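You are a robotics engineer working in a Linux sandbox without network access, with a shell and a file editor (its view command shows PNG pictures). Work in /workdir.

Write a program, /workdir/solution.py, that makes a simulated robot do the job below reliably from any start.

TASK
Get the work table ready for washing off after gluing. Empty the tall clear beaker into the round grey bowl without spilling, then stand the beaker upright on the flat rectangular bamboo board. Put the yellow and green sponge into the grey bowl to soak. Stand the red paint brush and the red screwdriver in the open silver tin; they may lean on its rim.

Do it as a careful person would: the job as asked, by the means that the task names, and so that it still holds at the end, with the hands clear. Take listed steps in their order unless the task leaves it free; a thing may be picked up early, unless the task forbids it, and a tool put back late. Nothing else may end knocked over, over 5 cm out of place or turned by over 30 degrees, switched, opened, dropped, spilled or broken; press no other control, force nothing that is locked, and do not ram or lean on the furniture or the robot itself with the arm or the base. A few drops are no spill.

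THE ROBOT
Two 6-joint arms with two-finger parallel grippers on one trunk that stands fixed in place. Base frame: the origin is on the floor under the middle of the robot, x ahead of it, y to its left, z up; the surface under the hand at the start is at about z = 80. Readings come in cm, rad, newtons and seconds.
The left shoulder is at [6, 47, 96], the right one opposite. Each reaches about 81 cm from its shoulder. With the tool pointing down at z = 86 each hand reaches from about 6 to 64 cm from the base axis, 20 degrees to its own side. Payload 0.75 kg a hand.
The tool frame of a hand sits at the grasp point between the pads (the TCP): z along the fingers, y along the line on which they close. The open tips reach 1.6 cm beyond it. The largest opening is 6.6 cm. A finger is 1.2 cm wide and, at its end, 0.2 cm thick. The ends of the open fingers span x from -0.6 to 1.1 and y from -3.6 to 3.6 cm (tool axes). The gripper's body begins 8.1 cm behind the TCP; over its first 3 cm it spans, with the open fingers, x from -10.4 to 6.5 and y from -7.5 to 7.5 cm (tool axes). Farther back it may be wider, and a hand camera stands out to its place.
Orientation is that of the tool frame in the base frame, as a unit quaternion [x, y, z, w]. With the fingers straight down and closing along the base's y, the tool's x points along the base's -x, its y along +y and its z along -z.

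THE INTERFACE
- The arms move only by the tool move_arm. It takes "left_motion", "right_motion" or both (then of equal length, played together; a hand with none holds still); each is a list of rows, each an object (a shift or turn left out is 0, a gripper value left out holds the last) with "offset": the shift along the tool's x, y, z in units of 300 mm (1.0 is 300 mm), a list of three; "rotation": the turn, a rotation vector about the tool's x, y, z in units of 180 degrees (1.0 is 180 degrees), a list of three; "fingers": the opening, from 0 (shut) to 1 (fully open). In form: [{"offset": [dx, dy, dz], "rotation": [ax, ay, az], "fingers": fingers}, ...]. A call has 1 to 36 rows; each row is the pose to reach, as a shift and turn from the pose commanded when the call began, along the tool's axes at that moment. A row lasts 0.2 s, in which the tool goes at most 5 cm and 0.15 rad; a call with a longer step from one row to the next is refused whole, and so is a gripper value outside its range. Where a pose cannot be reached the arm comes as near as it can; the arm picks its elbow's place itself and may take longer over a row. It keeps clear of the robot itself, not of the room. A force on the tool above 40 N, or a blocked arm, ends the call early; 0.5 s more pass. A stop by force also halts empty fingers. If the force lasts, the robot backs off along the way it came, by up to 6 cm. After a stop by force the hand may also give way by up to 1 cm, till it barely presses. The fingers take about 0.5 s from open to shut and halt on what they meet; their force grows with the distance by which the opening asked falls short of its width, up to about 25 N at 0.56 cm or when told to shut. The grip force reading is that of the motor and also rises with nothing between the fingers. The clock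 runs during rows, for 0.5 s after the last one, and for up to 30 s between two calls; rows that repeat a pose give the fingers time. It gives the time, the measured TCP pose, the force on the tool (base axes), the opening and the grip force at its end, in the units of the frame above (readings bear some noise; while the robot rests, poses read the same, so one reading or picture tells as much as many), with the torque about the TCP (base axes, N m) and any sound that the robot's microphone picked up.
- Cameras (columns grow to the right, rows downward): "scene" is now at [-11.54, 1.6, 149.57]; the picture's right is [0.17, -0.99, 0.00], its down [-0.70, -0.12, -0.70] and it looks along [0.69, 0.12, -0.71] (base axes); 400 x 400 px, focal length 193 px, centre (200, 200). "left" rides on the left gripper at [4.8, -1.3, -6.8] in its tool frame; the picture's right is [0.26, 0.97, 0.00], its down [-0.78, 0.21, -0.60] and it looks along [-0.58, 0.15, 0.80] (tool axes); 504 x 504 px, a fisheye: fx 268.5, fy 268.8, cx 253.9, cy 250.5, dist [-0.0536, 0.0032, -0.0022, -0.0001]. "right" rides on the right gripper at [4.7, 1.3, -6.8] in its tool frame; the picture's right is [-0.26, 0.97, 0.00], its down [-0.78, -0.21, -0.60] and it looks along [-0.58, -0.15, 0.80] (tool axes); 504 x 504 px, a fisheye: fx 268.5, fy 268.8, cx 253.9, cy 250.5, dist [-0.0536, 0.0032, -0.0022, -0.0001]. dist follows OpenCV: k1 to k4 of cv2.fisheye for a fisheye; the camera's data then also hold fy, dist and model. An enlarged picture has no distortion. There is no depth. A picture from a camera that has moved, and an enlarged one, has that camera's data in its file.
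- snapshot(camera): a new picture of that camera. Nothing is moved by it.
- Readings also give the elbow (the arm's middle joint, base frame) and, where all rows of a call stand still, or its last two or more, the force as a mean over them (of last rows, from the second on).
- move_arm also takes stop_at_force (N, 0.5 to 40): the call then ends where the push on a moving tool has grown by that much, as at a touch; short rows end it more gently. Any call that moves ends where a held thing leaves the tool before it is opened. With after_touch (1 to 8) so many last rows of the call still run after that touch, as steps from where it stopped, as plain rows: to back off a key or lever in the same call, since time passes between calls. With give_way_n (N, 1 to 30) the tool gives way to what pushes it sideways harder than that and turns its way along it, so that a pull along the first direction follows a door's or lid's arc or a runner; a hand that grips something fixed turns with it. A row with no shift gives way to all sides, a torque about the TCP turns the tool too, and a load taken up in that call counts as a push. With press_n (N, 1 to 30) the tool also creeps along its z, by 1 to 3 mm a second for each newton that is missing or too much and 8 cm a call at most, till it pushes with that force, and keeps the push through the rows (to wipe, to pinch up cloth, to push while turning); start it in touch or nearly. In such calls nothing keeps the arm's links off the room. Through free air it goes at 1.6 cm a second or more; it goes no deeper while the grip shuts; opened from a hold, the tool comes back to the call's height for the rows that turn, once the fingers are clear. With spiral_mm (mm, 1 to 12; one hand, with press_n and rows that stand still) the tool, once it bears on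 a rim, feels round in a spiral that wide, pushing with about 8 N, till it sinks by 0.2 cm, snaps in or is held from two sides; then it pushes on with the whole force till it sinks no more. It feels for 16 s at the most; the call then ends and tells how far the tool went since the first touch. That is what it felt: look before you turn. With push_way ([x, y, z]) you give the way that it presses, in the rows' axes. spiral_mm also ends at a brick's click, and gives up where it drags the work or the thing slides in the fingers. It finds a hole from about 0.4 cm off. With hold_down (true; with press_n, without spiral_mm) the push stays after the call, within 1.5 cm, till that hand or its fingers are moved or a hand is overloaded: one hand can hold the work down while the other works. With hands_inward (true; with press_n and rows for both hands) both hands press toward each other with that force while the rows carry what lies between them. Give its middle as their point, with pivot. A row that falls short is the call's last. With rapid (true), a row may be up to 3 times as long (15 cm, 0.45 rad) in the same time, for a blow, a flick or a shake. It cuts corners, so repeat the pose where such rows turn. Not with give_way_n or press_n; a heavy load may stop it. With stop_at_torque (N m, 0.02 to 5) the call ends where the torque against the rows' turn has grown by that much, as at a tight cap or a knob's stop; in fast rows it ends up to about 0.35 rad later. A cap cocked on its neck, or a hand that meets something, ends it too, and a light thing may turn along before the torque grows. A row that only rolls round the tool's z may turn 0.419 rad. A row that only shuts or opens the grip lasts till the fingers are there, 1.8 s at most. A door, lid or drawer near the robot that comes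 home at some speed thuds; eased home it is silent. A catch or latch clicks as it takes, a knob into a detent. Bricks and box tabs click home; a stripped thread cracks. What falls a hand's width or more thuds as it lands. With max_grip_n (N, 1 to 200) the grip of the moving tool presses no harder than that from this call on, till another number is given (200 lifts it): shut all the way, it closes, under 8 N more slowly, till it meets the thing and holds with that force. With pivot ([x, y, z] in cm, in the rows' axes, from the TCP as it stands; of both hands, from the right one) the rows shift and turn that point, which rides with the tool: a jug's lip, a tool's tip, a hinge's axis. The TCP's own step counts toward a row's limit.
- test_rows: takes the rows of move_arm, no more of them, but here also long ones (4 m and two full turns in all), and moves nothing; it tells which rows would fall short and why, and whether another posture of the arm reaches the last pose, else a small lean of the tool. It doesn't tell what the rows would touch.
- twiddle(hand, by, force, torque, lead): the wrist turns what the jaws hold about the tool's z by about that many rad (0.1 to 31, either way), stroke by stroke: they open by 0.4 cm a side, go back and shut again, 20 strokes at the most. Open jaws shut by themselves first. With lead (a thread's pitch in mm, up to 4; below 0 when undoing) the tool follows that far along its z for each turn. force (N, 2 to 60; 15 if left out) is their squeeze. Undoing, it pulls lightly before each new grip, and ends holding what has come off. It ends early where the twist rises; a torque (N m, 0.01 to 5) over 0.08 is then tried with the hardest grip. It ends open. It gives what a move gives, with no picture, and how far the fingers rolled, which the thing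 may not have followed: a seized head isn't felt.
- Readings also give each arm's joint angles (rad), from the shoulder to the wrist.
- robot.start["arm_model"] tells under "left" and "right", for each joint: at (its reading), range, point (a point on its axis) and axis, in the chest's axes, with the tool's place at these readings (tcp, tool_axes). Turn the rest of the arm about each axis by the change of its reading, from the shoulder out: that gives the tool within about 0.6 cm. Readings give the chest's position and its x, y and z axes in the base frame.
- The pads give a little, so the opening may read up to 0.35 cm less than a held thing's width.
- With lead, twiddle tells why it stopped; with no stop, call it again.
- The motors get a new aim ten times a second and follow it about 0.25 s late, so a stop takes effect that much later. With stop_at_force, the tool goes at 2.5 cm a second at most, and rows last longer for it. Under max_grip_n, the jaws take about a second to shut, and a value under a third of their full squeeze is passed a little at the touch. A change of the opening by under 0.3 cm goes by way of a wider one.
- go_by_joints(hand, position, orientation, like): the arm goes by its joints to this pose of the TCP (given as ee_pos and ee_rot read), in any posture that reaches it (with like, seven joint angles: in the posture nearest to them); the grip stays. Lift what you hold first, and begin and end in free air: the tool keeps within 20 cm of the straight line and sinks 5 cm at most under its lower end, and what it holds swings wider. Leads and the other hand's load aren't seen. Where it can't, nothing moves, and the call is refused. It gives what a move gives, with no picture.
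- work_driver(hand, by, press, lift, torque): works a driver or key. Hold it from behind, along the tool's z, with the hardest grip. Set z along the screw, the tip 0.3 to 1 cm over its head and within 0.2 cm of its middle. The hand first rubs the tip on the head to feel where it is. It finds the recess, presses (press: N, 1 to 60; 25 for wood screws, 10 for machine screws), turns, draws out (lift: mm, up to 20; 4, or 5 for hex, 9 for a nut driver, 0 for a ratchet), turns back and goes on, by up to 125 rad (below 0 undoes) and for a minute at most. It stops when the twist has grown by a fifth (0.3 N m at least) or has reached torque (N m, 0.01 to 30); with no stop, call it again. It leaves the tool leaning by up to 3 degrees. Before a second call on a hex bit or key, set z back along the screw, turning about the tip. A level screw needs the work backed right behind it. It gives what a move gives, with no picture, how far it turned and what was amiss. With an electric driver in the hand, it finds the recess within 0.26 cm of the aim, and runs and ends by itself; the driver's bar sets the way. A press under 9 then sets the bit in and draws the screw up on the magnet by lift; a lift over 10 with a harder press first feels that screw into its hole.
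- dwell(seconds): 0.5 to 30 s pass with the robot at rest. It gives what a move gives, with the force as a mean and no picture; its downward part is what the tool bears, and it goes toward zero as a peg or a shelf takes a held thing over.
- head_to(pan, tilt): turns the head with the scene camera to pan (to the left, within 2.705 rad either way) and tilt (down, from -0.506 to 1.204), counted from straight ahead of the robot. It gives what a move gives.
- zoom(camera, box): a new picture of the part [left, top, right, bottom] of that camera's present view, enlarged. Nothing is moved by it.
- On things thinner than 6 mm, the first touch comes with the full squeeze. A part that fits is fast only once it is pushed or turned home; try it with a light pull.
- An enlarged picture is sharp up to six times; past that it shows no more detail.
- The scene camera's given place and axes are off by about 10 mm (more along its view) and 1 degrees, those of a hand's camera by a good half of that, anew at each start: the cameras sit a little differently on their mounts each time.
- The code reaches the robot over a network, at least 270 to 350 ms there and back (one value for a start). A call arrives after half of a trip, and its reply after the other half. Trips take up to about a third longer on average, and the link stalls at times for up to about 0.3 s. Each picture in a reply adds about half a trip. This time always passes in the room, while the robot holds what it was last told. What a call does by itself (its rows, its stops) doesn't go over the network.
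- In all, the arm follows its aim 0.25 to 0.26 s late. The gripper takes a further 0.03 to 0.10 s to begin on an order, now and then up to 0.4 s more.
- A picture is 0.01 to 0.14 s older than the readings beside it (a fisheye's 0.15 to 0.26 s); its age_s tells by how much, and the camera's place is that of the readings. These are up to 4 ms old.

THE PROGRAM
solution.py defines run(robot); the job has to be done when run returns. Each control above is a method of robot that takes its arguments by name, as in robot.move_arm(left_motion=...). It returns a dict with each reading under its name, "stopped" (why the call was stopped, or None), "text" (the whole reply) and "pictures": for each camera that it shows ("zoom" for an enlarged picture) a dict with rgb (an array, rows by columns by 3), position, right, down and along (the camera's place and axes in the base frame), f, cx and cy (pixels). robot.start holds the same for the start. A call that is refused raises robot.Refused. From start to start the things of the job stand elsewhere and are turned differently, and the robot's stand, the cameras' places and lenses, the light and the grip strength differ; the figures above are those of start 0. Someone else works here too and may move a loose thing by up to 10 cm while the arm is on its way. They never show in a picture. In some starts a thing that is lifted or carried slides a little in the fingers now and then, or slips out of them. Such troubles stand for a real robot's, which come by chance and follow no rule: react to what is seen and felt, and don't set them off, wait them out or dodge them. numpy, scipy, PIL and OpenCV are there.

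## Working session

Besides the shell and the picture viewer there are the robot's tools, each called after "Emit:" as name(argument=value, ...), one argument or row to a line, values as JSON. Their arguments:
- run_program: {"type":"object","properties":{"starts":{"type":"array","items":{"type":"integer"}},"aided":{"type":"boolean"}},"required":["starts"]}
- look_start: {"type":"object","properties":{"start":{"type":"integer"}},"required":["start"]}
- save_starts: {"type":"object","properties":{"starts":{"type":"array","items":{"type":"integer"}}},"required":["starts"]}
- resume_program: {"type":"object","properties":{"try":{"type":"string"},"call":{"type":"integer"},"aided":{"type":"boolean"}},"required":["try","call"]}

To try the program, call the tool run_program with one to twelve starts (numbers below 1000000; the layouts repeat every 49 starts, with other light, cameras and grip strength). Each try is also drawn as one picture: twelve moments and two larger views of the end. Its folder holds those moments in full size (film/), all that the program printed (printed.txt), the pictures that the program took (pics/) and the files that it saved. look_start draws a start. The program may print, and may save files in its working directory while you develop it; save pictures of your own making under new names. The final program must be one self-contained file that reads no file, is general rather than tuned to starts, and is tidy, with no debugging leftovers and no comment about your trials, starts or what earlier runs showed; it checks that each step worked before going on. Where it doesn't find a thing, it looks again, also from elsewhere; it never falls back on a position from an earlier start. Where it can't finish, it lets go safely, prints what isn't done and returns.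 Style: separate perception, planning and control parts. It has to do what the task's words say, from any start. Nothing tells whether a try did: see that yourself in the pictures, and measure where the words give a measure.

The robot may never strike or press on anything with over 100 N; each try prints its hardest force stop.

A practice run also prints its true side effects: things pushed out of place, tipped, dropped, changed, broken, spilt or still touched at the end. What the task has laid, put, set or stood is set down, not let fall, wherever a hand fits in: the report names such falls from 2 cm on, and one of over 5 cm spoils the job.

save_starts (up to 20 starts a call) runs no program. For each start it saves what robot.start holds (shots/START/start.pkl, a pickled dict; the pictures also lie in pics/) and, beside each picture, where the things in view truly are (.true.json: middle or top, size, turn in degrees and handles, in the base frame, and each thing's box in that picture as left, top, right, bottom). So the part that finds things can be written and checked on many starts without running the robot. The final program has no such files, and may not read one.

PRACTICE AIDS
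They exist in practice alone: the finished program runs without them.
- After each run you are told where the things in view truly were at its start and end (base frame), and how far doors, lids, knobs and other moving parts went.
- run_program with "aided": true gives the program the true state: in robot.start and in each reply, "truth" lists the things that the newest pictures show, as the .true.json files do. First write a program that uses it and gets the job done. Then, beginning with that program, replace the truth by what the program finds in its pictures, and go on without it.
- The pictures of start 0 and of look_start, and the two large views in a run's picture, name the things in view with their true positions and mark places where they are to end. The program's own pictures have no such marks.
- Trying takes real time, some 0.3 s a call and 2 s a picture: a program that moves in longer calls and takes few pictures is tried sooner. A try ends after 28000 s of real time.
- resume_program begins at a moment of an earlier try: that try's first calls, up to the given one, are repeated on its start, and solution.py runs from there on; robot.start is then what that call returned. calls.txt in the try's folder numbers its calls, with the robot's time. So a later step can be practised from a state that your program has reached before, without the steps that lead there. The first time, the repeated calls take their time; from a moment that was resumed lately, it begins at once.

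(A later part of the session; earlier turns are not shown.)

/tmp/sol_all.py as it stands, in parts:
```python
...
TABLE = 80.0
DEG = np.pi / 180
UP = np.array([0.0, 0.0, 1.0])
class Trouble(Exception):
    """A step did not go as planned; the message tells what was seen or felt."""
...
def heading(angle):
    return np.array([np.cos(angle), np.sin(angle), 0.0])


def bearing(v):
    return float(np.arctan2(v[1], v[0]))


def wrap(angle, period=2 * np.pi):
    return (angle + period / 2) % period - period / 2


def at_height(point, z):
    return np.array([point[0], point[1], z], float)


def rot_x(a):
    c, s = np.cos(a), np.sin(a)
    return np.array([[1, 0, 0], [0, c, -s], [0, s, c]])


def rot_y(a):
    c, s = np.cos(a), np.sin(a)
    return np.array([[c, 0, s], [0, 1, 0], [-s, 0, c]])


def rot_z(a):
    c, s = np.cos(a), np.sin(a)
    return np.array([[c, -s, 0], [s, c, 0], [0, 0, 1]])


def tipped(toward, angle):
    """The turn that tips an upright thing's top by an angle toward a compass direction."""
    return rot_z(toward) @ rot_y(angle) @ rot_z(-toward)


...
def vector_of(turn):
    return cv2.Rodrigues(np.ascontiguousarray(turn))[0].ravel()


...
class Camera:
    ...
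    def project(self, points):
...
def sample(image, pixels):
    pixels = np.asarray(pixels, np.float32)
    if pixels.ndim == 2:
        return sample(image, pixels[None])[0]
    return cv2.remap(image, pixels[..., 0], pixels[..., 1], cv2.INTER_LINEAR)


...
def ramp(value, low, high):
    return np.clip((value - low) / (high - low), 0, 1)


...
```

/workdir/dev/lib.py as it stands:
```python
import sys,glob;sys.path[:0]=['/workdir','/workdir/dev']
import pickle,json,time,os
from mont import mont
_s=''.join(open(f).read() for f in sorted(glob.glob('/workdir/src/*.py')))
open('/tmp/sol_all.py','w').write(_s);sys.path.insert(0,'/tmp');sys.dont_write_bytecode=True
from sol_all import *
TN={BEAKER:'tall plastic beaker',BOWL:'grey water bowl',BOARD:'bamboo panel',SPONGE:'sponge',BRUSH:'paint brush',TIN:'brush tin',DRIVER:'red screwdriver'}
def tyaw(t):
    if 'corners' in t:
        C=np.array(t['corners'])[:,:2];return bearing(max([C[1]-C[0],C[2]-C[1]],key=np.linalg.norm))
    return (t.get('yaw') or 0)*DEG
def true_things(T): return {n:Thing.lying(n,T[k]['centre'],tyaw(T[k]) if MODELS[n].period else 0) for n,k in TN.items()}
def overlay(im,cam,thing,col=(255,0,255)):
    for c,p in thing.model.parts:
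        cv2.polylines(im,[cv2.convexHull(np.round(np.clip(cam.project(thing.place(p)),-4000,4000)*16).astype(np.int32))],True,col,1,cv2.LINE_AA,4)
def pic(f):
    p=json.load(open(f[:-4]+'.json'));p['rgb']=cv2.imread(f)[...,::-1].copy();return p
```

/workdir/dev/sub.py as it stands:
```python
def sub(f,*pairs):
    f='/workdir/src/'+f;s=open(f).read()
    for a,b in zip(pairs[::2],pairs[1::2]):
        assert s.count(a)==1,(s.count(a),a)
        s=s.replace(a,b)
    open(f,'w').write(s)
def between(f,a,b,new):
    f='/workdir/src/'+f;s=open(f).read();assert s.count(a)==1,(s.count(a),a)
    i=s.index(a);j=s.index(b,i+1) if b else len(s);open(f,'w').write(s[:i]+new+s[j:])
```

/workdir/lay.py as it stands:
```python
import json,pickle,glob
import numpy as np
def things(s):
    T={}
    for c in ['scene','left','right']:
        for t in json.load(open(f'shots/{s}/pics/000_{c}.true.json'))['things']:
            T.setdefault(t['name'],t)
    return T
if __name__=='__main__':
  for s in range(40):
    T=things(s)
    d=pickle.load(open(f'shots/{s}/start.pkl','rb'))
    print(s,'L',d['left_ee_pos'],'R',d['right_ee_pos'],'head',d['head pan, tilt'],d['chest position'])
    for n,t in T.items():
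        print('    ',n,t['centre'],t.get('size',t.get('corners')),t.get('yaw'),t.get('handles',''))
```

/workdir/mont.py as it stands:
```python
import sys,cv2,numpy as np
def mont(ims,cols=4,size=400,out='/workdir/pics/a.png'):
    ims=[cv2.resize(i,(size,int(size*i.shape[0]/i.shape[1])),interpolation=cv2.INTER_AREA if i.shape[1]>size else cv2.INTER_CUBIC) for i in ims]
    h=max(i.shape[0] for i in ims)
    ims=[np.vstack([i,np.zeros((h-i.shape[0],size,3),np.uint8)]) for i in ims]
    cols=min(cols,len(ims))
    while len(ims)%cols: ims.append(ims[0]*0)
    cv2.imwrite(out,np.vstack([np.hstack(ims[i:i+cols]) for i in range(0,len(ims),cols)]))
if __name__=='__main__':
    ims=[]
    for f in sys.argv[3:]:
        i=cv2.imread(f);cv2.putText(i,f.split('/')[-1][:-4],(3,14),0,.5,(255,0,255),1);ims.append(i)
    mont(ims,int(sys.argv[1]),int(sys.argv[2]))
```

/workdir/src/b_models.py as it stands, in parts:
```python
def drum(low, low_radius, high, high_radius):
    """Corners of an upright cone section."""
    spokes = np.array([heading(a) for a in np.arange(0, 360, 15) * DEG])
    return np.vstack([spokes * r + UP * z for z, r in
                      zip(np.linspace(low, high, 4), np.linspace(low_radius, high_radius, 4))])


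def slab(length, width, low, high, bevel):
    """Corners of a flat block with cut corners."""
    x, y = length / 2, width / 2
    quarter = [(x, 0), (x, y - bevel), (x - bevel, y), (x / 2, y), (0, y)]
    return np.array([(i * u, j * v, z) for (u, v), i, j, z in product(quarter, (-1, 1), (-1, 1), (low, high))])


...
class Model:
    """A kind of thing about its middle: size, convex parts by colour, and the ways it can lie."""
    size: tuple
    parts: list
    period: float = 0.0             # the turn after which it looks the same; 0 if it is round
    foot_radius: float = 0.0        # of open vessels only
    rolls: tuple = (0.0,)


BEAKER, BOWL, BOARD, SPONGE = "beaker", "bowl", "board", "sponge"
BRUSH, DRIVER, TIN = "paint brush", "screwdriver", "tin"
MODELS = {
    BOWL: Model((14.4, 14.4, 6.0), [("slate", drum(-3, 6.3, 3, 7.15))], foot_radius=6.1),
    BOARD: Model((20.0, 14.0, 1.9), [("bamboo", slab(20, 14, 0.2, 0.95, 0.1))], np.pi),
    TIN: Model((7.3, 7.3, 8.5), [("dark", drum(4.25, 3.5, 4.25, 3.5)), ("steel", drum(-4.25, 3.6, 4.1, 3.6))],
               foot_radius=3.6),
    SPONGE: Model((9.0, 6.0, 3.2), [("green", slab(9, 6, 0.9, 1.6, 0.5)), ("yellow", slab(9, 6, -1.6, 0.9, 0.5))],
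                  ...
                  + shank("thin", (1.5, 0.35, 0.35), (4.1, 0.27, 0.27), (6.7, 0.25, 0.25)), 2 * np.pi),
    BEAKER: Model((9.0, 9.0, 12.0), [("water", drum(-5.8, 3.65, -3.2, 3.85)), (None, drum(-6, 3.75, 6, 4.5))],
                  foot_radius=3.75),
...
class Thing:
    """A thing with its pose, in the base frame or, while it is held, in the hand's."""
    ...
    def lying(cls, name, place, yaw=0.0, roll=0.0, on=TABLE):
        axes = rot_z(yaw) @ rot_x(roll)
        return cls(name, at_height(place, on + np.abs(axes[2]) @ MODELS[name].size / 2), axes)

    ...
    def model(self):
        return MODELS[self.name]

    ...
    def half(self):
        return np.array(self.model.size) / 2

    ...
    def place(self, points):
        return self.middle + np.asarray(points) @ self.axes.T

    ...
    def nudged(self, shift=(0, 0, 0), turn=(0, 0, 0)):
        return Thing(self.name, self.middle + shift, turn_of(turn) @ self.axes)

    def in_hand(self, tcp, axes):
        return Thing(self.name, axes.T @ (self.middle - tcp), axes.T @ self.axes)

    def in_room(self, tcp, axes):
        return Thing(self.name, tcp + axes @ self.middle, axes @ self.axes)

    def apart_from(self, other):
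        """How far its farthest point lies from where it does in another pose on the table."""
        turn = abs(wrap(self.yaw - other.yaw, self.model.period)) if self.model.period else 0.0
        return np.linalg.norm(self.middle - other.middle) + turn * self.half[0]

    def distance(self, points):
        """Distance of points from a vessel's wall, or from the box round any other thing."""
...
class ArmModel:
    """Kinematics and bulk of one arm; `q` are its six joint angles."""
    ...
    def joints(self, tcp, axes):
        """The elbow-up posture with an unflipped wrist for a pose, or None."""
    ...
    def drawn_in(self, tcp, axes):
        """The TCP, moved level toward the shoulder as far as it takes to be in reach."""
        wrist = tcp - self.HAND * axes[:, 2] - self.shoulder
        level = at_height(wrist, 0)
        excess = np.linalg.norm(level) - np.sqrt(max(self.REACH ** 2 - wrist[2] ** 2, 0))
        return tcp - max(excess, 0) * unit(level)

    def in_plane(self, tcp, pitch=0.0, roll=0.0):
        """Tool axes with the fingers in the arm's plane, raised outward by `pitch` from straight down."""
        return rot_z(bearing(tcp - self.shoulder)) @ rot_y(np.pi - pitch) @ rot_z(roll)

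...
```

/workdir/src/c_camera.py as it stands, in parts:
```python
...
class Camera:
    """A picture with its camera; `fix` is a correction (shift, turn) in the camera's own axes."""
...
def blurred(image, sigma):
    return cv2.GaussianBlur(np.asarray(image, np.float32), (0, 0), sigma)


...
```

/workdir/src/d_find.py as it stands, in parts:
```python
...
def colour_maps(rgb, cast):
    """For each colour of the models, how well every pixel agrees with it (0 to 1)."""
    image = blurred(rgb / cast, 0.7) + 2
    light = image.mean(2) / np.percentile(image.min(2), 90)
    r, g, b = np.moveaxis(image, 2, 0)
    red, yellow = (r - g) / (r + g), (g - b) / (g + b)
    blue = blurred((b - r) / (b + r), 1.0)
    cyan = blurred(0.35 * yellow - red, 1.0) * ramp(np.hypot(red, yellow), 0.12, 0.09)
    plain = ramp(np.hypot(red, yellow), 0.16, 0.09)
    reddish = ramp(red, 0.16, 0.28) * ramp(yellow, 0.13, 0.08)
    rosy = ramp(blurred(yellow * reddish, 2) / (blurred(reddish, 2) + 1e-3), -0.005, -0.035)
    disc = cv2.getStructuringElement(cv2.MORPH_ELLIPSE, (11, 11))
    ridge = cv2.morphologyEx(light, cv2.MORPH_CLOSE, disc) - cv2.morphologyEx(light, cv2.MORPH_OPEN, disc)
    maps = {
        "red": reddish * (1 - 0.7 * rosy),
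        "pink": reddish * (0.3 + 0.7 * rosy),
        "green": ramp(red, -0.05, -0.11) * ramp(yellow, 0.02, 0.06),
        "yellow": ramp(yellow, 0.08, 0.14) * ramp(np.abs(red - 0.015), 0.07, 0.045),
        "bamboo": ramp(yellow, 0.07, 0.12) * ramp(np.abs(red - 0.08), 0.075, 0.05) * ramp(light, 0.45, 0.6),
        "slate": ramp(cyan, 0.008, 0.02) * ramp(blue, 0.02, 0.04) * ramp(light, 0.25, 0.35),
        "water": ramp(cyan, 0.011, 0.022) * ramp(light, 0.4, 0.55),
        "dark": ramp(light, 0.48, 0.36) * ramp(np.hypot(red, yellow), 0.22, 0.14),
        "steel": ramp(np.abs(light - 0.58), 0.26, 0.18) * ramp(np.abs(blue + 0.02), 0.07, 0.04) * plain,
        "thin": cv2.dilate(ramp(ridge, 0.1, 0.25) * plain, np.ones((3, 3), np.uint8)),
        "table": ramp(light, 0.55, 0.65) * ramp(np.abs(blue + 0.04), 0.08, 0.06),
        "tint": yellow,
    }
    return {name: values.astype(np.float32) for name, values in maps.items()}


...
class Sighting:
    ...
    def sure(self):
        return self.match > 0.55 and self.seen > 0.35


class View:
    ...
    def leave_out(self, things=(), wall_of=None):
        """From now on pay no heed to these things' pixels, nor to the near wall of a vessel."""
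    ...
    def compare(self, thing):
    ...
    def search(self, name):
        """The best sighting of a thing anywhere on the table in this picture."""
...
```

View /workdir/pics/a.png

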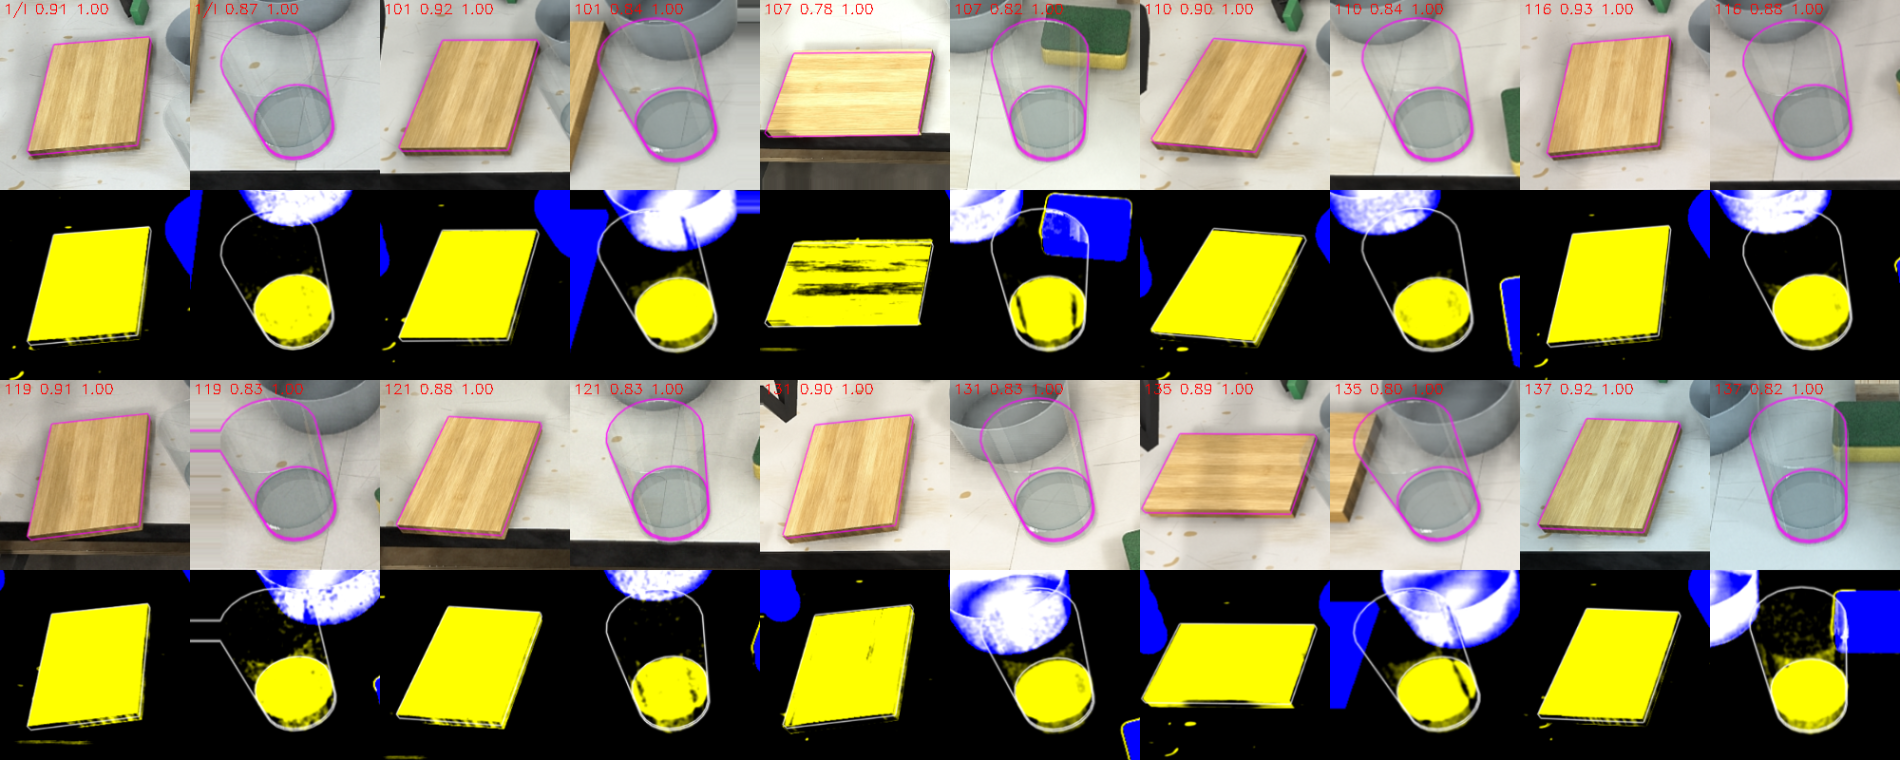

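```bash
cd /workdir/dev && python3 - <<'EOF'
from sub import *
sub('b_models.py','drum(-5.8, 3.65, -3.2, 3.85)','drum(-4.9, 3.7, -3.15, 3.8)','slab(20, 14, 0.2, 0.95, 0.1)','slab(20, 14, -0.6, 0.95, 0.1)',
'''    rolls: tuple = (0.0,)
''','''    rolls: tuple = (0.0,)
    least_match: float = 0.6
''','''               foot_radius=3.6),''','''               foot_radius=3.6, least_match=0.76),''')
sub('d_find.py','ramp(np.abs(red - 0.08), 0.075, 0.05) * ramp(light, 0.45, 0.6)','ramp(np.abs(red - 0.07), 0.09, 0.065) * ramp(light, 0.3, 0.4)',
'return self.match > 0.55 and self.seen > 0.35','return self.seen > 0.35 and self.match > self.thing.model.least_match')
EOF
cd .. && cat > src/f_plan.py <<'EOF'


# ======================================================================================
# Planning
# ======================================================================================

@dataclass
class Plan:
    """Postures that lead from free air to where the hand acts."""
    arm: ArmModel
    postures: list
    cost: float
    load: Thing                     # in the hand's frame
    width: float                    # of the open fingers


SHUT = {BEAKER: 0.3, SPONGE: 2.5, BRUSH: 1.6, DRIVER: 2.1}
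GAPE = {BEAKER: 4.0, SPONGE: 6.6, BRUSH: 4.4, DRIVER: 4.8}
HOVER = {BEAKER: 5.0, SPONGE: 3.8, BRUSH: 3.5, DRIVER: 3.8}
POUR = ((40, 17.0), (50, 14.5), (60, 12.5), (70, 11.0), (80, 10.3), (90, 10.3), (100, 10.8), (110, 12.0))


def cheapest(options, work_out, enough=6):
    """The cheapest plan that `work_out` makes of the options, each of which begins with its least cost."""
    plans = []
    for option in sorted(options, key=lambda option: option[0]):
        if len(plans) >= enough or any(plan.cost <= option[0] for plan in plans):
            break
        plan = work_out(*option[1:])
        if plan:
            plans.append(replace(plan, cost=plan.cost + option[0]))
    return min(plans, key=lambda plan: plan.cost, default=None)


def stepped(arm, start, end, shift, turn):
    """Postures from one to the next, so close that the tool moves and turns by no more than given."""
    poses = [arm.pose(q) for q in np.linspace(start, end, 7)]
    count = 6 * max(max(np.linalg.norm(a[0] - b[0]) / shift, np.linalg.norm(vector_of(a[1].T @ b[1])) / turn)
                    for a, b in zip(poses, poses[1:]))
    return list(np.linspace(start, end, max(int(np.ceil(count - 0.05)), 1) + 1)[1:])


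def rim_grips(beaker):
    """Ways to pinch the beaker's rim, as cost, TCP, tool axes and load."""
    for yaw, side, lean in product(np.arange(0, 360, 15) * DEG, (-1, 1), (0, 10, -10, 20, -20, 30, -30)):
        axes = rot_z(yaw) @ rot_y(np.pi - lean * DEG)
        tcp = at_height(beaker.middle + side * 4.35 * axes[:, 1], beaker.top - 1.7)
        yield abs(lean) / 8, tcp, axes, beaker.in_hand(tcp, axes)


def flat_grips(thing):
    """Ways to grip a lying thing across its length, as cost, TCP, tool axes and load."""
    if thing.name == SPONGE:
        spots, turns, depth = (0, 1.3, -1.3, 2.2, -2.2), (0, 180), thing.top - 2.5
    else:
        spots, turns, depth = (-4.8,), (0, 10, -10), TABLE + 0.1
    tips = np.array(list(product((-0.6, 1.1), np.array([-0.5, 0.5]) * GAPE[thing.name], [ArmModel.TIP])))
    for spot, turn, lean, cant in product(spots, turns, range(-42, 43, 6), (0, 6, -6, 12, -12)):
        square = rot_z(np.pi * (turn != 180)) @ rot_y(np.pi - lean * DEG)
        askew = wrap(turn * DEG, np.pi)
        axes = rot_z(thing.yaw + askew) @ rot_x(cant * DEG) @ square
        point = thing.place([spot, 0, 0])
        tcp = at_height(point - axes @ [0.25, 0, 0.8], depth - (tips @ axes[2]).min())
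        held = (rot_z(thing.yaw) @ square).T @ thing.axes
        load = Thing(thing.name, axes.T @ (point - tcp) * [1, 0, 1] - held[:, 0] * spot, held)
        yield abs(lean) / 10 + abs(cant) / 3 + abs(askew) * 5 + abs(spot - spots[0]) * 0.4, tcp, axes, load


class Planner:
    """Finds grips, and ways to move them, that keep clear of what stands on the table."""

    def __init__(self, scene, arms):
        self.scene = scene
        self.arms = arms

    def clearance(self, arm, postures, width, load=None, spare=None, low=True):
        """The least gap to anything. Fingers and load may touch `spare` and, if `low`, the table."""
        balls = [arm.balls(q, width) for q in postures]
        middles, radii = np.array([middle for middle, _ in balls]), balls[0][1]
        working = np.arange(len(radii)) < 10
        if load is not None:
            skin = np.array([load.in_room(*arm.pose(q)).skin() for q in postures])
            middles = np.concatenate([middles, skin], axis=1)
            radii = np.append(radii, np.zeros(skin.shape[1]))
            working = np.append(working, np.ones(skin.shape[1], bool))
        gaps = np.where(working & low, np.inf, middles[..., 2] - self.scene.floor(middles))
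        for name, thing in self.scene.things.items():
            if load is None or name != load.name:
                gaps = np.minimum(gaps, np.where(working & (name == spare), np.inf, thing.distance(middles)))
        return float((gaps - radii).min())

    @staticmethod
    def column(arm, tcp, axes, straight, rise):
        """Postures from `rise` above a pose down to it, the last `straight` cm plumb; or None."""
        heights = [*np.arange(rise, straight + 0.5, -2.0), *np.linspace(straight, 0, int(straight / 1.3) + 2)]
        postures = []
        for height in heights[::-1]:
            point = tcp + height * UP
            postures.insert(0, arm.joints(arm.drawn_in(point, axes), axes))
            if postures[0] is None or (height <= straight and np.any(arm.drawn_in(point, axes) != point)):
                return None
        return postures

    def rated(self, arm, postures, load, gap, least=0.3):
        """A plan that costs the more the tighter it fits and the nearer the wrist is to its stops."""
        if gap < least:
            return None
        strain = ramp(np.abs(postures).max(0)[[3, 5]], np.array([0.8, 2.85]), np.array([1.5, 3.0])).sum()
        return Plan(arm, postures, 4 * ramp(gap, 2.2, 0) ** 2 + strain, load, GAPE[load.name])

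    def route(self, arm, start, end, width, load):
        """Postures that join two in free air, going no higher than it takes to pass everything."""
        def raised(q, height):
            tcp, axes = arm.pose(q)
            return arm.joints(arm.drawn_in(tcp + height * UP, axes), axes) if height else q

        wanted = min(3.0, self.clearance(arm, [start, end], width, load, low=False) - 0.3)
        tried = []
        for first, last in sorted(product((0, 4, 8, 12, 18), repeat=2), key=sum):
            corners = [start, raised(start, first), raised(end, last), end]
            if all(q is not None for q in corners):
                way = [q for a, b in zip(corners, corners[1:]) for q in stepped(arm, a, b, 2.0, 0.15)]
                tried.append((self.clearance(arm, way, width, load, low=False), corners[1:]))
                if tried[-1][0] >= wanted:
                    break
        gap, corners = max(tried, key=lambda way: way[0])
        if gap < min(wanted, 1.0):
            raise Trouble("there is no free way for the arm")
        return corners

    def pick(self, thing, use):
        """The best grip, by either hand, for which `use(arm, load)` finds a plan too."""
        def work_out(arm, tcp, axes, load):
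            postures = self.column(arm, tcp, axes, HOVER[thing.name], 11.0)
            if postures is None:
                return None
            gap = min(self.clearance(arm, postures, GAPE[thing.name], spare=thing.name),
                      self.clearance(arm, postures[:-2], SHUT[thing.name], load) + 1.0)
            plan = self.rated(arm, postures, load, gap)
            key = (arm.side, *load.middle.round(1), *load.axes[:, 0 if load.model.period else 2].round(2))
            if plan and key not in sequels:
                sequels[key] = use(arm, load)
            if not plan or not sequels[key]:
                return None
            roll = abs(postures[0][5] - sequels[key].postures[0][5])
            return replace(plan, cost=plan.cost + sequels[key].cost + 0.1 * roll)

        sequels = {}
        grips = rim_grips(thing) if thing.name == BEAKER else flat_grips(thing)
        return cheapest([(cost, arm, *grip) for (cost, *grip), arm in product(grips, self.arms)], work_out, 40)

    def pour(self, arm, load):
        """Tip the beaker toward the robot with its lip, opposite the fingers, low over the bowl."""
        side = np.sign(load.middle[1])
        lip = load.place(UP * load.half) + [0, side * load.half[0], 0]
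        bowl = self.scene.things[BOWL].middle
        aim = bowl + 1.6 * heading(bearing(bowl - arm.shoulder))

        def work_out(extra):
            postures = []
            for pitch, height in POUR:
                tcp, axes = self.hang(arm, lip, at_height(aim, TABLE + height + extra), pitch * DEG, -side * np.pi / 2)
                nearest = arm.drawn_in(tcp, axes)
                postures.append(arm.joints(nearest, axes))
                if postures[-1] is None or np.linalg.norm(nearest - tcp) > np.interp(pitch, (50, 60, 70), (30, 6, 3.5)):
                    return None
            return self.rated(arm, postures, load, self.clearance(arm, postures, SHUT[BEAKER], load, low=False), 1.0)

        return cheapest([(extra / 2, extra) for extra in (0, 1, 2, 3.5)], work_out)

    @staticmethod
    def hang(arm, point, place, pitch, roll):
        """The pose in the arm's plane that brings a point of the hand's frame to a place."""
        tcp = place
        for _ in range(4):
            tcp = place - arm.in_plane(tcp, pitch, roll) @ point
        return tcp, arm.in_plane(tcp, pitch, roll)

    def set_down(self, arm, load, poses, spare=None):
        """The best way to bring a load down to one of these poses, each given with its cost."""
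        def work_out(pose):
            axes = pose.axes @ load.axes.T
            postures = self.column(arm, pose.middle - axes @ load.middle, axes, 5.0, 11.0)
            if postures is None:
                return None
            gap = min(self.clearance(arm, postures, GAPE[load.name], spare=spare or load.name),
                      self.clearance(arm, postures, SHUT[load.name], load, spare) + 0.8)
            return self.rated(arm, postures, load, gap)

        return cheapest(poses, work_out, 12)

    def onto_board(self, arm, load):
        board = self.scene.things[BOARD]
        poses = []
        for x, y, roll in product((0, 2.5, -2.5, 4.5, -4.5), (0, 1.8, -1.8), np.arange(-150, 151, 15) * DEG):
            spot = board.place([x, y, 0])
            held = load.in_room(spot, arm.in_plane(spot, 0, roll - np.sign(load.middle[1]) * np.pi / 2))
            poses.append((abs(x) / 6 + abs(y) / 2 + abs(roll) / 4, Thing.lying(BEAKER, spot, held.yaw, on=board.top)))
        return self.set_down(arm, load, poses, BOARD)

    def pour_and_stand(self, arm, load):
        pour = self.pour(arm, load)
        stand = pour and self.onto_board(arm, load)
        return stand and replace(pour, cost=pour.cost + stand.cost)

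    def into_bowl(self, arm, load):
        bowl = self.scene.things[BOWL].middle
        held = load.in_room(bowl, arm.in_plane(bowl))
        poses = []
        for turn, slope in product(np.arange(-180, 180, 15) * DEG, np.array([0, 8, -8, 16, -16]) * DEG):
            flat = self.laid_flat(held, bowl, held.yaw + turn)
            pose = flat.nudged(turn=heading(flat.yaw + np.pi / 2) * slope)
            poses.append((abs(slope) * 5 + abs(turn) / 20, pose.nudged(UP * (TABLE + 0.6 - pose.skin()[:, 2].min()))))
        return self.set_down(arm, load, poses)

    @staticmethod
    def laid_flat(thing, place, yaw):
        """A thing laid on the table with the face up that is uppermost now."""
        roll = np.round(np.arctan2(thing.axes[2, 1], thing.axes[2, 2]) / (np.pi / 2)) * np.pi / 2
        return Thing.lying(thing.name, place, yaw, roll)

    def into_tin(self, arm, load):
        """Stand a tool on its working end, leaning away from the hand so that it settles on the far rim."""
        tin = self.scene.things[TIN].middle
        tip, length = load.place([load.half[0], 0, 0]), load.axes[:, 0]
        outward = rot_z(bearing(tin - arm.shoulder))
        best_foot, best_lean = (-0.3, 13) if load.name == BRUSH else (-1.8, 9)

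        def work_out(foot, lean, skew):
            pitch = np.pi / 2 - lean - np.arcsin(length[2])
            tcp, axes = self.hang(arm, tip, at_height(tin + outward @ foot, TABLE + 0.7), pitch, skew - bearing(length))
            postures = self.column(arm, tcp, axes, 9.0, 11.0)
            if postures is None:
                return None
            gap = min(self.clearance(arm, postures[-1:], GAPE[load.name], spare=load.name),
                      self.clearance(arm, postures, SHUT[load.name], load))
            return self.rated(arm, postures, load, gap + 0.9, 1.1)

        feet = [(best_foot, 0, 0)] + [r * heading(a) for r, a in product((1, 2), np.arange(0, 360, 45) * DEG)]
        return cheapest([(np.hypot(foot[0] - best_foot, foot[1]) / 5 + abs(lean - best_lean) / 12 + abs(skew) / 25,
                          np.array(foot), lean * DEG, skew * DEG)
                         for foot, lean, skew in product(feet, (best_lean, 3, -6), (0, 9, -9))], work_out, 30)

    def onto_table(self, arm, load, use=None):
        """Lay a load on a bare patch of the table; with `use`, so that it can then be gripped for that."""
        poses = []
        for spot, turn in product(self.scene.bare_spots(), np.arange(-180, 180, 30) * DEG):
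            held = load.in_room(spot, arm.in_plane(spot))
            pose = self.laid_flat(held, spot, held.yaw + turn)
            hand = pose.middle - pose.axes @ load.axes.T @ load.middle
            far = max(np.linalg.norm((hand - other.shoulder)[:2]) for other in (self.arms if use else [arm]))
            poses.append((max(far - 50, 0) / 5 + abs(turn) / 10, pose))

        def work_out(pose):
            plan = self.scene.has_room_for(pose) and self.set_down(arm, load, [(0, pose)])
            if plan and use:
                sequel = Planner(self.scene.supposing(pose), self.arms).pick(pose, use)
                return sequel and replace(plan, cost=plan.cost + sequel.cost)
            return plan

        return cheapest(poses, work_out, 3)
EOF
cat > src/e_scene.py <<'EOF'


@dataclass
class Scene:
    """What is known of the table: the things of the job, and where it is bare or cluttered."""
    things: dict = field(default_factory=dict)
    stowed: dict = field(default_factory=dict)      # thing -> the thing it has been put in or on
    bare: np.ndarray = None
    clutter: np.ndarray = None

    CORNER = np.array([15.0, -75.0])
    CELLS = np.dstack([*np.mgrid[15:91, -75:76], np.full((76, 151), TABLE)])
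    CLUTTER_HEIGHT = 4.0

    def cell(self, points):
        index = np.clip(np.round(points[..., :2] - self.CORNER).astype(int), 0, np.array(self.bare.shape) - 1)
        return index[..., 0], index[..., 1]

    def floor(self, points):
        return TABLE + self.CLUTTER_HEIGHT * self.clutter[self.cell(points)]

    def bare_spots(self):
        return self.CELLS[::3, ::3][self.bare[::3, ::3]]

    def has_room_for(self, thing):
        skin = thing.skin()
        return self.bare[self.cell(skin)].all() and all(
            other.distance(skin).min() > 2 for other in self.things.values() if other.name != thing.name)

    def supposing(self, thing):
        return replace(self, things={**self.things, thing.name: thing})

    def map_table(self, views):
        bare, clutter = np.zeros((2, *self.CELLS.shape[:2]), bool)
        for view in views:
            view.leave_out(self.things.values())
            pixels = view.camera.project(self.CELLS)
            seen, table = sample(view.counted, pixels) > 0, sample(view.colours["table"], pixels) > 0.5
            bare |= seen & table
            clutter |= seen & ~table
        block = np.ones((3, 3), np.uint8)
        self.bare = cv2.erode(cv2.morphologyEx(bare.view(np.uint8), cv2.MORPH_CLOSE, block), block) > 0
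        self.clutter = cv2.dilate(cv2.morphologyEx((clutter & ~bare).view(np.uint8), cv2.MORPH_OPEN, block), block) > 0

    def update(self, views, held=()):
        """Find what lies on the table in these views. Gives the names of what has moved or gone."""
        changed = set()
        for name in MODELS:
            if name in self.stowed or any(thing.name == name for thing in held):
                continue
            for view in views:
                view.leave_out([thing for thing in self.things.values() if thing.name != name] + list(held))
            old = self.things.get(name)
            new = self.follow(name, old, views)
            if new is old:
                continue
            changed.add(name)
            if new is None:
                del self.things[name]
                continue
            self.things[name] = new
            for rider, carrier in self.stowed.items():
                if carrier == name and old is not None:
                    self.things[rider] = self.things[rider].nudged(new.middle - old.middle)
        return changed

    @staticmethod
    def follow(name, old, views):
        """A thing's pose now: the old one unless the views show that it is elsewhere, or gone (None)."""
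        found = max((view.search(name) for view in views), key=lambda sighting: sighting.score)
        if old is None:
            return found.thing if found.sure else None
        there = max((view.compare(old) for view in views), key=lambda sighting: sighting.seen)
        gone = there.seen > 0.35 and there.match < 0.35
        if not found.sure:
            return None if gone else old
        near = np.linalg.norm(found.thing.middle - old.middle) < 14
        better = found.score > there.score + 0.08 and (found.match > there.match + 0.08 or there.seen < 0.2)
        if gone or (near and better and found.seen > 0.6 and found.thing.apart_from(old) > 0.5):
            return found.thing
        return old
EOF
cat > dev/t5.py <<'EOF'
from lib import *
from lay import things
np.set_printoptions(precision=1,suppress=True,linewidth=150)
arms=[ArmModel('left'),ArmModel('right')]
def scene_of(T):
    S=Scene(dict(T));bx=T[BOWL].middle[0];X=S.CELLS[...,0]
    S.clutter=(X>bx+2)|(X<bx-24);S.bare=~S.clutter
    for t in T.values(): S.bare&=t.distance(S.CELLS)>1
    return S
def lean(p): 
    R=p.arm.pose(p.postures[-1])[1];return '%s(%d,%d)%.1f'%(p.arm.side[0],round(np.arcsin(R[2,0])/DEG),round(np.arcsin(R[2,1])/DEG),p.cost)
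def sim(S):
    P=Planner(S,arms);out=[]
    for n,use in((BEAKER,P.pour_and_stand),(SPONGE,P.into_bowl),(BRUSH,P.into_tin),(DRIVER,P.into_tin)):
        t0=time.time();p=P.pick(S.things[n],use)
        if not p:
            u2=lambda a,l:P.onto_table(a,l,use)
            p=P.pick(S.things[n],u2)
            if not p: out.append(n+' FAIL');continue
            r=u2(p.arm,p.load);S.things[n]=p.load.in_room(*p.arm.pose(r.postures[-1]));out.append('RELOC '+lean(p)+str(S.things[n].middle[:2]));p=P.pick(S.things[n],use)
        old=S.things.pop(n);S.bare|=(old.distance(S.CELLS)<=4)&~S.clutter
        u=use(p.arm,p.load);P.route(p.arm,p.postures[0],u.postures[0],2,p.load)
        if n==BEAKER: u=P.onto_board(p.arm,p.load)
        S.things[n]=p.load.in_room(*p.arm.pose(u.postures[-1]))
        if n==BRUSH:
            b=S.things[n];tip=b.place([8.25,0,0]);R=tipped(bearing(tip-p.arm.shoulder),8*DEG);S.things[n]=Thing(n,tip+R@(b.middle-tip),R@b.axes)
        out.append(lean(p)+'>%.1f'%u.cost+(' %ds'%(time.time()-t0) if time.time()-t0>2 else ''))
    return out
if __name__=='__main__':
  for s in range(49):
    try: T=true_things(things(s))
    except KeyError as e: print(s,'no truth',e);continue
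    print(s,' | '.join(sim(scene_of(T))),flush=True)
EOF
timeout 500 python3 dev/t5.py
```

```text
0 l(0,0)0.0>0.0 | l(0,0)1.0>0.9 | r(0,0)0.2>0.0 | r(0,0)0.3>0.2
1 l(0,0)0.0>0.0 | l(0,0)1.1>0.9 | r(0,0)0.1>0.0 | r(0,0)0.3>0.2
2 l(0,0)0.0>0.0 | l(-24,0)4.1>1.6 | r(0,0)0.2>0.0 | r(0,0)0.2>0.2
3 l(0,0)0.0>0.0 | l(0,0)1.1>0.9 | r(0,0)0.3>0.0 | r(0,0)0.3>0.2
4 l(0,0)0.0>0.0 | l(30,0)5.4>1.7 3s | r(0,0)0.3>0.0 | r(0,0)0.3>0.2
5 l(0,0)0.0>0.0 | l(0,0)1.0>0.9 | r(0,0)0.1>0.0 | r(0,0)0.2>0.2
6 l(0,0)0.0>0.0 | l(0,0)1.0>0.9 | r(0,0)1.4>0.0 | r(0,0)1.5>0.2
7 l(0,0)0.0>0.0 | l(6,0)1.7>0.9 | r(0,0)0.0>0.0 | r(0,0)0.3>0.2
8 l(0,0)0.0>0.0 | l(0,0)1.0>0.9 | r(-6,0)0.9>0.0 | r(0,0)0.4>0.2
9 l(0,0)0.0>0.0 | l(-12,0)2.5>1.2 | r(0,0)2.3>0.0 | r(0,0)1.9>0.2
10 l(0,0)0.0>0.0 | l(0,0)1.0>0.9 | r(0,0)0.0>0.0 | r(-6,0)1.2>0.2
11 l(0,0)0.0>0.0 | l(18,0)3.2>1.3 | r(0,0)0.7>0.0 | r(0,0)0.4>0.2
12 l(0,0)0.0>0.0 | l(0,0)1.0>0.9 | r(-18,0)2.9>0.2 | r(0,0)1.1>0.9
13 l(0,0)0.0>0.0 | l(18,0)3.6>1.3 | l(0,0)1.1>0.8 | r(0,0)1.7>1.6
14 l(0,0)0.0>0.0 | l(0,12)5.2>1.0 | r(0,0)0.1>0.0 | r(0,0)0.2>0.2
15 l(0,0)0.0>0.0 | l(0,0)1.0>0.9 | l(-18,0)2.0>0.2 | r(0,0)3.6>2.0 5s
16 l(0,0)0.0>0.0 | l(0,0)1.1>0.9 | r(0,0)0.1>0.0 | r(0,0)0.3>0.2
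17 l(0,0)0.0>0.0 | l(0,0)1.0>0.9 | r(0,0)1.0>0.0 | r(0,0)0.2>0.2
18 l(0,0)0.0>0.0 | l(0,0)1.1>0.9 | r(0,0)0.2>0.0 | r(0,0)0.3>0.2
19 l(0,0)0.0>0.0 | l(0,0)1.0>0.9 | r(0,0)0.2>0.0 | r(0,0)0.4>0.2
20 l(0,0)0.0>0.0 | l(0,0)1.6>1.4 | r(0,0)0.2>0.0 | r(0,0)0.2>0.2
21 l(0,0)0.0>0.0 | l(0,0)0.9>0.9 | r(0,-6)3.2>0.0 | r(0,0)0.2>0.2
22 l(0,0)0.0>0.0 | l(0,0)1.0>0.9 | r(0,0)0.0>0.0 | r(0,0)0.2>0.2
23 l(0,0)0.0>0.0 | l(12,0)2.3>1.1 | r(0,0)1.5>0.0 | r(0,0)0.2>0.2
24 l(0,0)0.0>0.0 | l(-6,0)1.7>1.0 | r(0,0)0.5>0.0 | r(0,0)0.3>0.2
25 l(0,0)0.0>0.0 | l(0,0)1.0>0.9 | r(0,0)0.2>0.0 | r(0,0)0.3>0.2
26 l(0,0)0.0>0.0 | l(0,0)1.1>0.9 | r(0,0)0.2>0.0 | r(0,0)0.3>0.2
27 l(0,0)0.0>0.0 | l(0,0)1.0>0.9 | r(0,0)0.7>0.0 | r(0,0)0.2>0.2
28 l(0,0)0.0>0.0 | l(-12,0)2.4>1.2 | l(0,0)0.1>0.0 | r(0,0)1.1>1.0
29 l(0,0)0.0>0.0 | l(0,0)1.0>0.9 | r(0,0)0.1>0.0 | r(0,0)0.4>0.2
30 l(0,0)0.0>0.0 | l(0,0)1.0>0.9 | r(0,0)0.3>0.0 | r(0,0)0.2>0.2
31 l(0,0)0.0>0.0 | l(0,-12)4.7>0.6 | r(0,0)0.3>0.0 | r(0,0)0.4>0.2
32 l(0,0)0.0>0.0 | l(0,0)1.0>0.9 | r(0,0)0.1>0.0 | r(0,0)0.3>0.2
33 l(0,0)0.0>0.0 | l(0,0)1.0>0.9 | r(-12,0)1.4>0.1 | r(0,0)1.2>0.2
34 l(0,0)0.2>0.0 | l(-41,12)12.9>1.7 | r(0,0)0.2>0.0 | r(0,0)0.2>0.2
35 l(0,0)0.0>0.0 | l(-6,0)1.7>1.0 | r(0,0)0.1>0.0 | r(0,0)0.2>0.2
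36 l(0,0)0.0>0.0 | l(0,0)1.0>0.9 | l(0,0)0.3>0.0 | r(0,0)1.3>1.2
37 l(0,0)0.0>0.0 | l(0,0)3.0>1.4 | l(0,0)0.2>0.0 | r(-12,0)3.8>1.1
38 l(0,0)0.0>0.0 | l(-36,0)6.4>2.2 | r(0,0)0.0>0.0 | r(0,0)0.4>0.2
39 l(0,0)0.1>0.0 | l(-36,0)5.6>1.9 | r(0,0)0.1>0.0 | r(-18,0)2.1>0.2
40 l(0,0)0.0>0.0 | l(-6,0)1.6>1.0 | r(0,0)0.2>0.0 | r(0,0)0.2>0.2
41 l(0,0)0.0>0.0 | l(0,0)1.0>0.9 | r(0,0)0.8>0.0 | r(0,0)0.2>0.2
42 l(0,0)0.0>0.0 | l(0,0)1.0>0.9 | r(0,0)1.7>0.0 | r(0,0)0.2>0.2
43 l(0,0)0.0>0.0 | l(-6,0)1.7>1.0 | r(0,0)0.2>0.0 | r(0,0)0.2>0.2
44 l(0,0)0.0>0.0 | l(-18,0)3.2>1.3 | r(0,0)0.0>0.0 | r(0,0)0.4>0.2
45 l(0,0)0.0>0.0 | l(0,0)1.1>0.9 | r(-6,0)1.9>0.0 | r(0,0)0.2>0.2
46 l(0,0)0.3>0.3 | l(-36,0)5.6>1.9 | r(24,0)5.2>0.0 | r(0,0)0.3>0.2
47 l(0,0)0.0>0.0 | l(0,0)1.1>0.9 | r(0,0)0.2>0.0 | r(0,0)0.3>0.2
48 l(0,0)0.0>0.0 | l(0,0)1.0>0.9 | r(-18,0)4.3>0.2 | r(0,0)0.9>0.9
```

```bash
cd /workdir && cat >> src/c_camera.py <<'EOF'


def calibrate_hand(pictures, tcp, axes):
    """A hand camera's mounting error, and the pixels its open fingers cover.

    The fingers are what stays dark in pictures from several places; the last one is from the given pose.
    """
    light = np.max([blurred(p["rgb"].max(2), 0.7) / np.percentile(p["rgb"], 95) for p in pictures], axis=0)
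    fingers = cv2.morphologyEx((light < 0.55).astype(np.uint8), cv2.MORPH_OPEN, np.ones((2, 2), np.uint8))
    dark = np.argwhere(fingers)[:, ::-1]
    tips = tcp + np.array([[-0.6, side * (ArmModel.OPEN / 2 + 0.1), ArmModel.TIP] for side in (-1, 1)]) @ axes.T
    expected = Camera(pictures[-1]).project(tips)
    seen = []
    for pixel, inward in zip(expected, (1, -1)):
        near = dark[np.linalg.norm(dark - pixel, axis=1) < 55]
        if not len(near):
            return None
        seen.append(near[np.argmax(near @ [0.6 * inward, -1])])
    spread = np.array([0.5, 0.5, 0.8, 0.01, 0.01, 0.01])
    fit = least_squares(lambda fix: np.append(Camera(pictures[-1], fix).project(tips) - seen, fix / spread),
                        np.zeros(6), x_scale=spread)
    return (fit.x, cv2.dilate(fingers, np.ones((7, 7), np.uint8))) if fit.cost < 10 else None
EOF
cat > dev/t6.py <<'EOF'
from lib import *
np.set_printoptions(precision=2,suppress=True,linewidth=150)
ims=[]
for d in sorted(glob.glob('runs/010*'))[:9]+sorted(glob.glob('runs/007*')):
    log=pickle.load(open(d+'/log.pkl','rb'));F=[e for e in log if e['tag']=='fingers']
    for side in('left','right'):
        if '007' in d: E=[e for e in log if e['tag'].startswith('over') and (e['tag'][5:] in('tall plastic beaker','bamboo panel','sponge'))==(side=='left')][:3]
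        else: E=[F[1 if side=='left' else 3]]
        e=E[-1];rd=e['read'];p=np.array(rd[side+'_ee_pos']);R=Rotation.from_quat(rd[side+'_ee_rot']).as_matrix()
        o=calibrate_hand([pic(d+f'/pics/000_{side}.png')]+[e['pic'] for e in E],p,R)
        print(d,side,o and (o[0][:3],o[0][3:]/DEG))
        im=e['pic']['rgb'][...,::-1].copy()
        if o:
            im[...,2][o[1]>0]//=2
            for s in(-1,1):
                u=Camera(e['pic'],o[0]).project(p+np.array([[-.6,s*3.3,1.6],[1.1,s*3.3,1.6]])@R.T);cv2.line(im,*[tuple((v*8).astype(int).tolist()) for v in u],(0,0,255),1,cv2.LINE_AA,3)
        ims.append(im[120:290,130:380])
mont(ims,6,320)
EOF
python3 dev/t6.py
```

```text
runs/010_start101 left (array([-0.41,  1.04,  0.22]), array([-0.21, -0.05, -0.21]))
runs/010_start101 right (array([0.07, 0.74, 1.06]), array([-0.13, -0.03,  0.28]))
runs/010_start107 left (array([-0.38,  0.42, -0.09]), array([-0.12, -0.11,  0.16]))
runs/010_start107 right (array([ 0.51,  1.37, -0.91]), array([-0.29,  0.03,  0.35]))
runs/010_start110 left None
runs/010_start110 right (array([-0.15,  0.91,  1.57]), array([-0.12, -0.15,  0.65]))
runs/010_start116 left None
runs/010_start116 right None
runs/010_start119 left None
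runs/010_start119 right None
runs/010_start121 left None
runs/010_start121 right (array([-0.15,  1.11, -0.17]), array([-0.23, -0.1 ,  0.25]))
runs/010_start131 left None
runs/010_start131 right (array([-0.2 ,  1.39, -0.07]), array([-0.29, -0.11,  0.24]))
runs/010_start135 left (array([-0.84,  1.46,  1.58]), array([-0.3 , -0.19, -0.03]))
runs/010_start135 right (array([0.33, 1.42, 0.7 ]), array([-0.26, -0.05,  0.48]))
runs/010_start137 left (array([-0.38,  0.89,  0.3 ]), array([-0.09,  0.08, -0.9 ]))
runs/010_start137 right (array([-0.03,  0.74,  0.65]), array([-0.11, -0.09,  0.44]))
runs/007_start0 left (array([-0.59,  1.  ,  1.16]), array([-0.19, -0.11, -0.17]))
runs/007_start0 right (array([0.13, 1.04, 0.32]), array([-0.2 , -0.03,  0.32]))
runs/007_start1 left (array([-0.39,  1.01,  0.66]), array([-0.19, -0.04, -0.26]))
runs/007_start1 right (array([0.87, 0.95, 0.41]), array([-0.15,  0.12,  0.5 ]))
runs/007_start34 left (array([-0.42,  1.02,  0.08]), array([-0.22, -0.07, -0.14]))
runs/007_start34 right (array([-0.18,  1.62,  0.83]), array([-0.37, -0.04, -0.08]))
```

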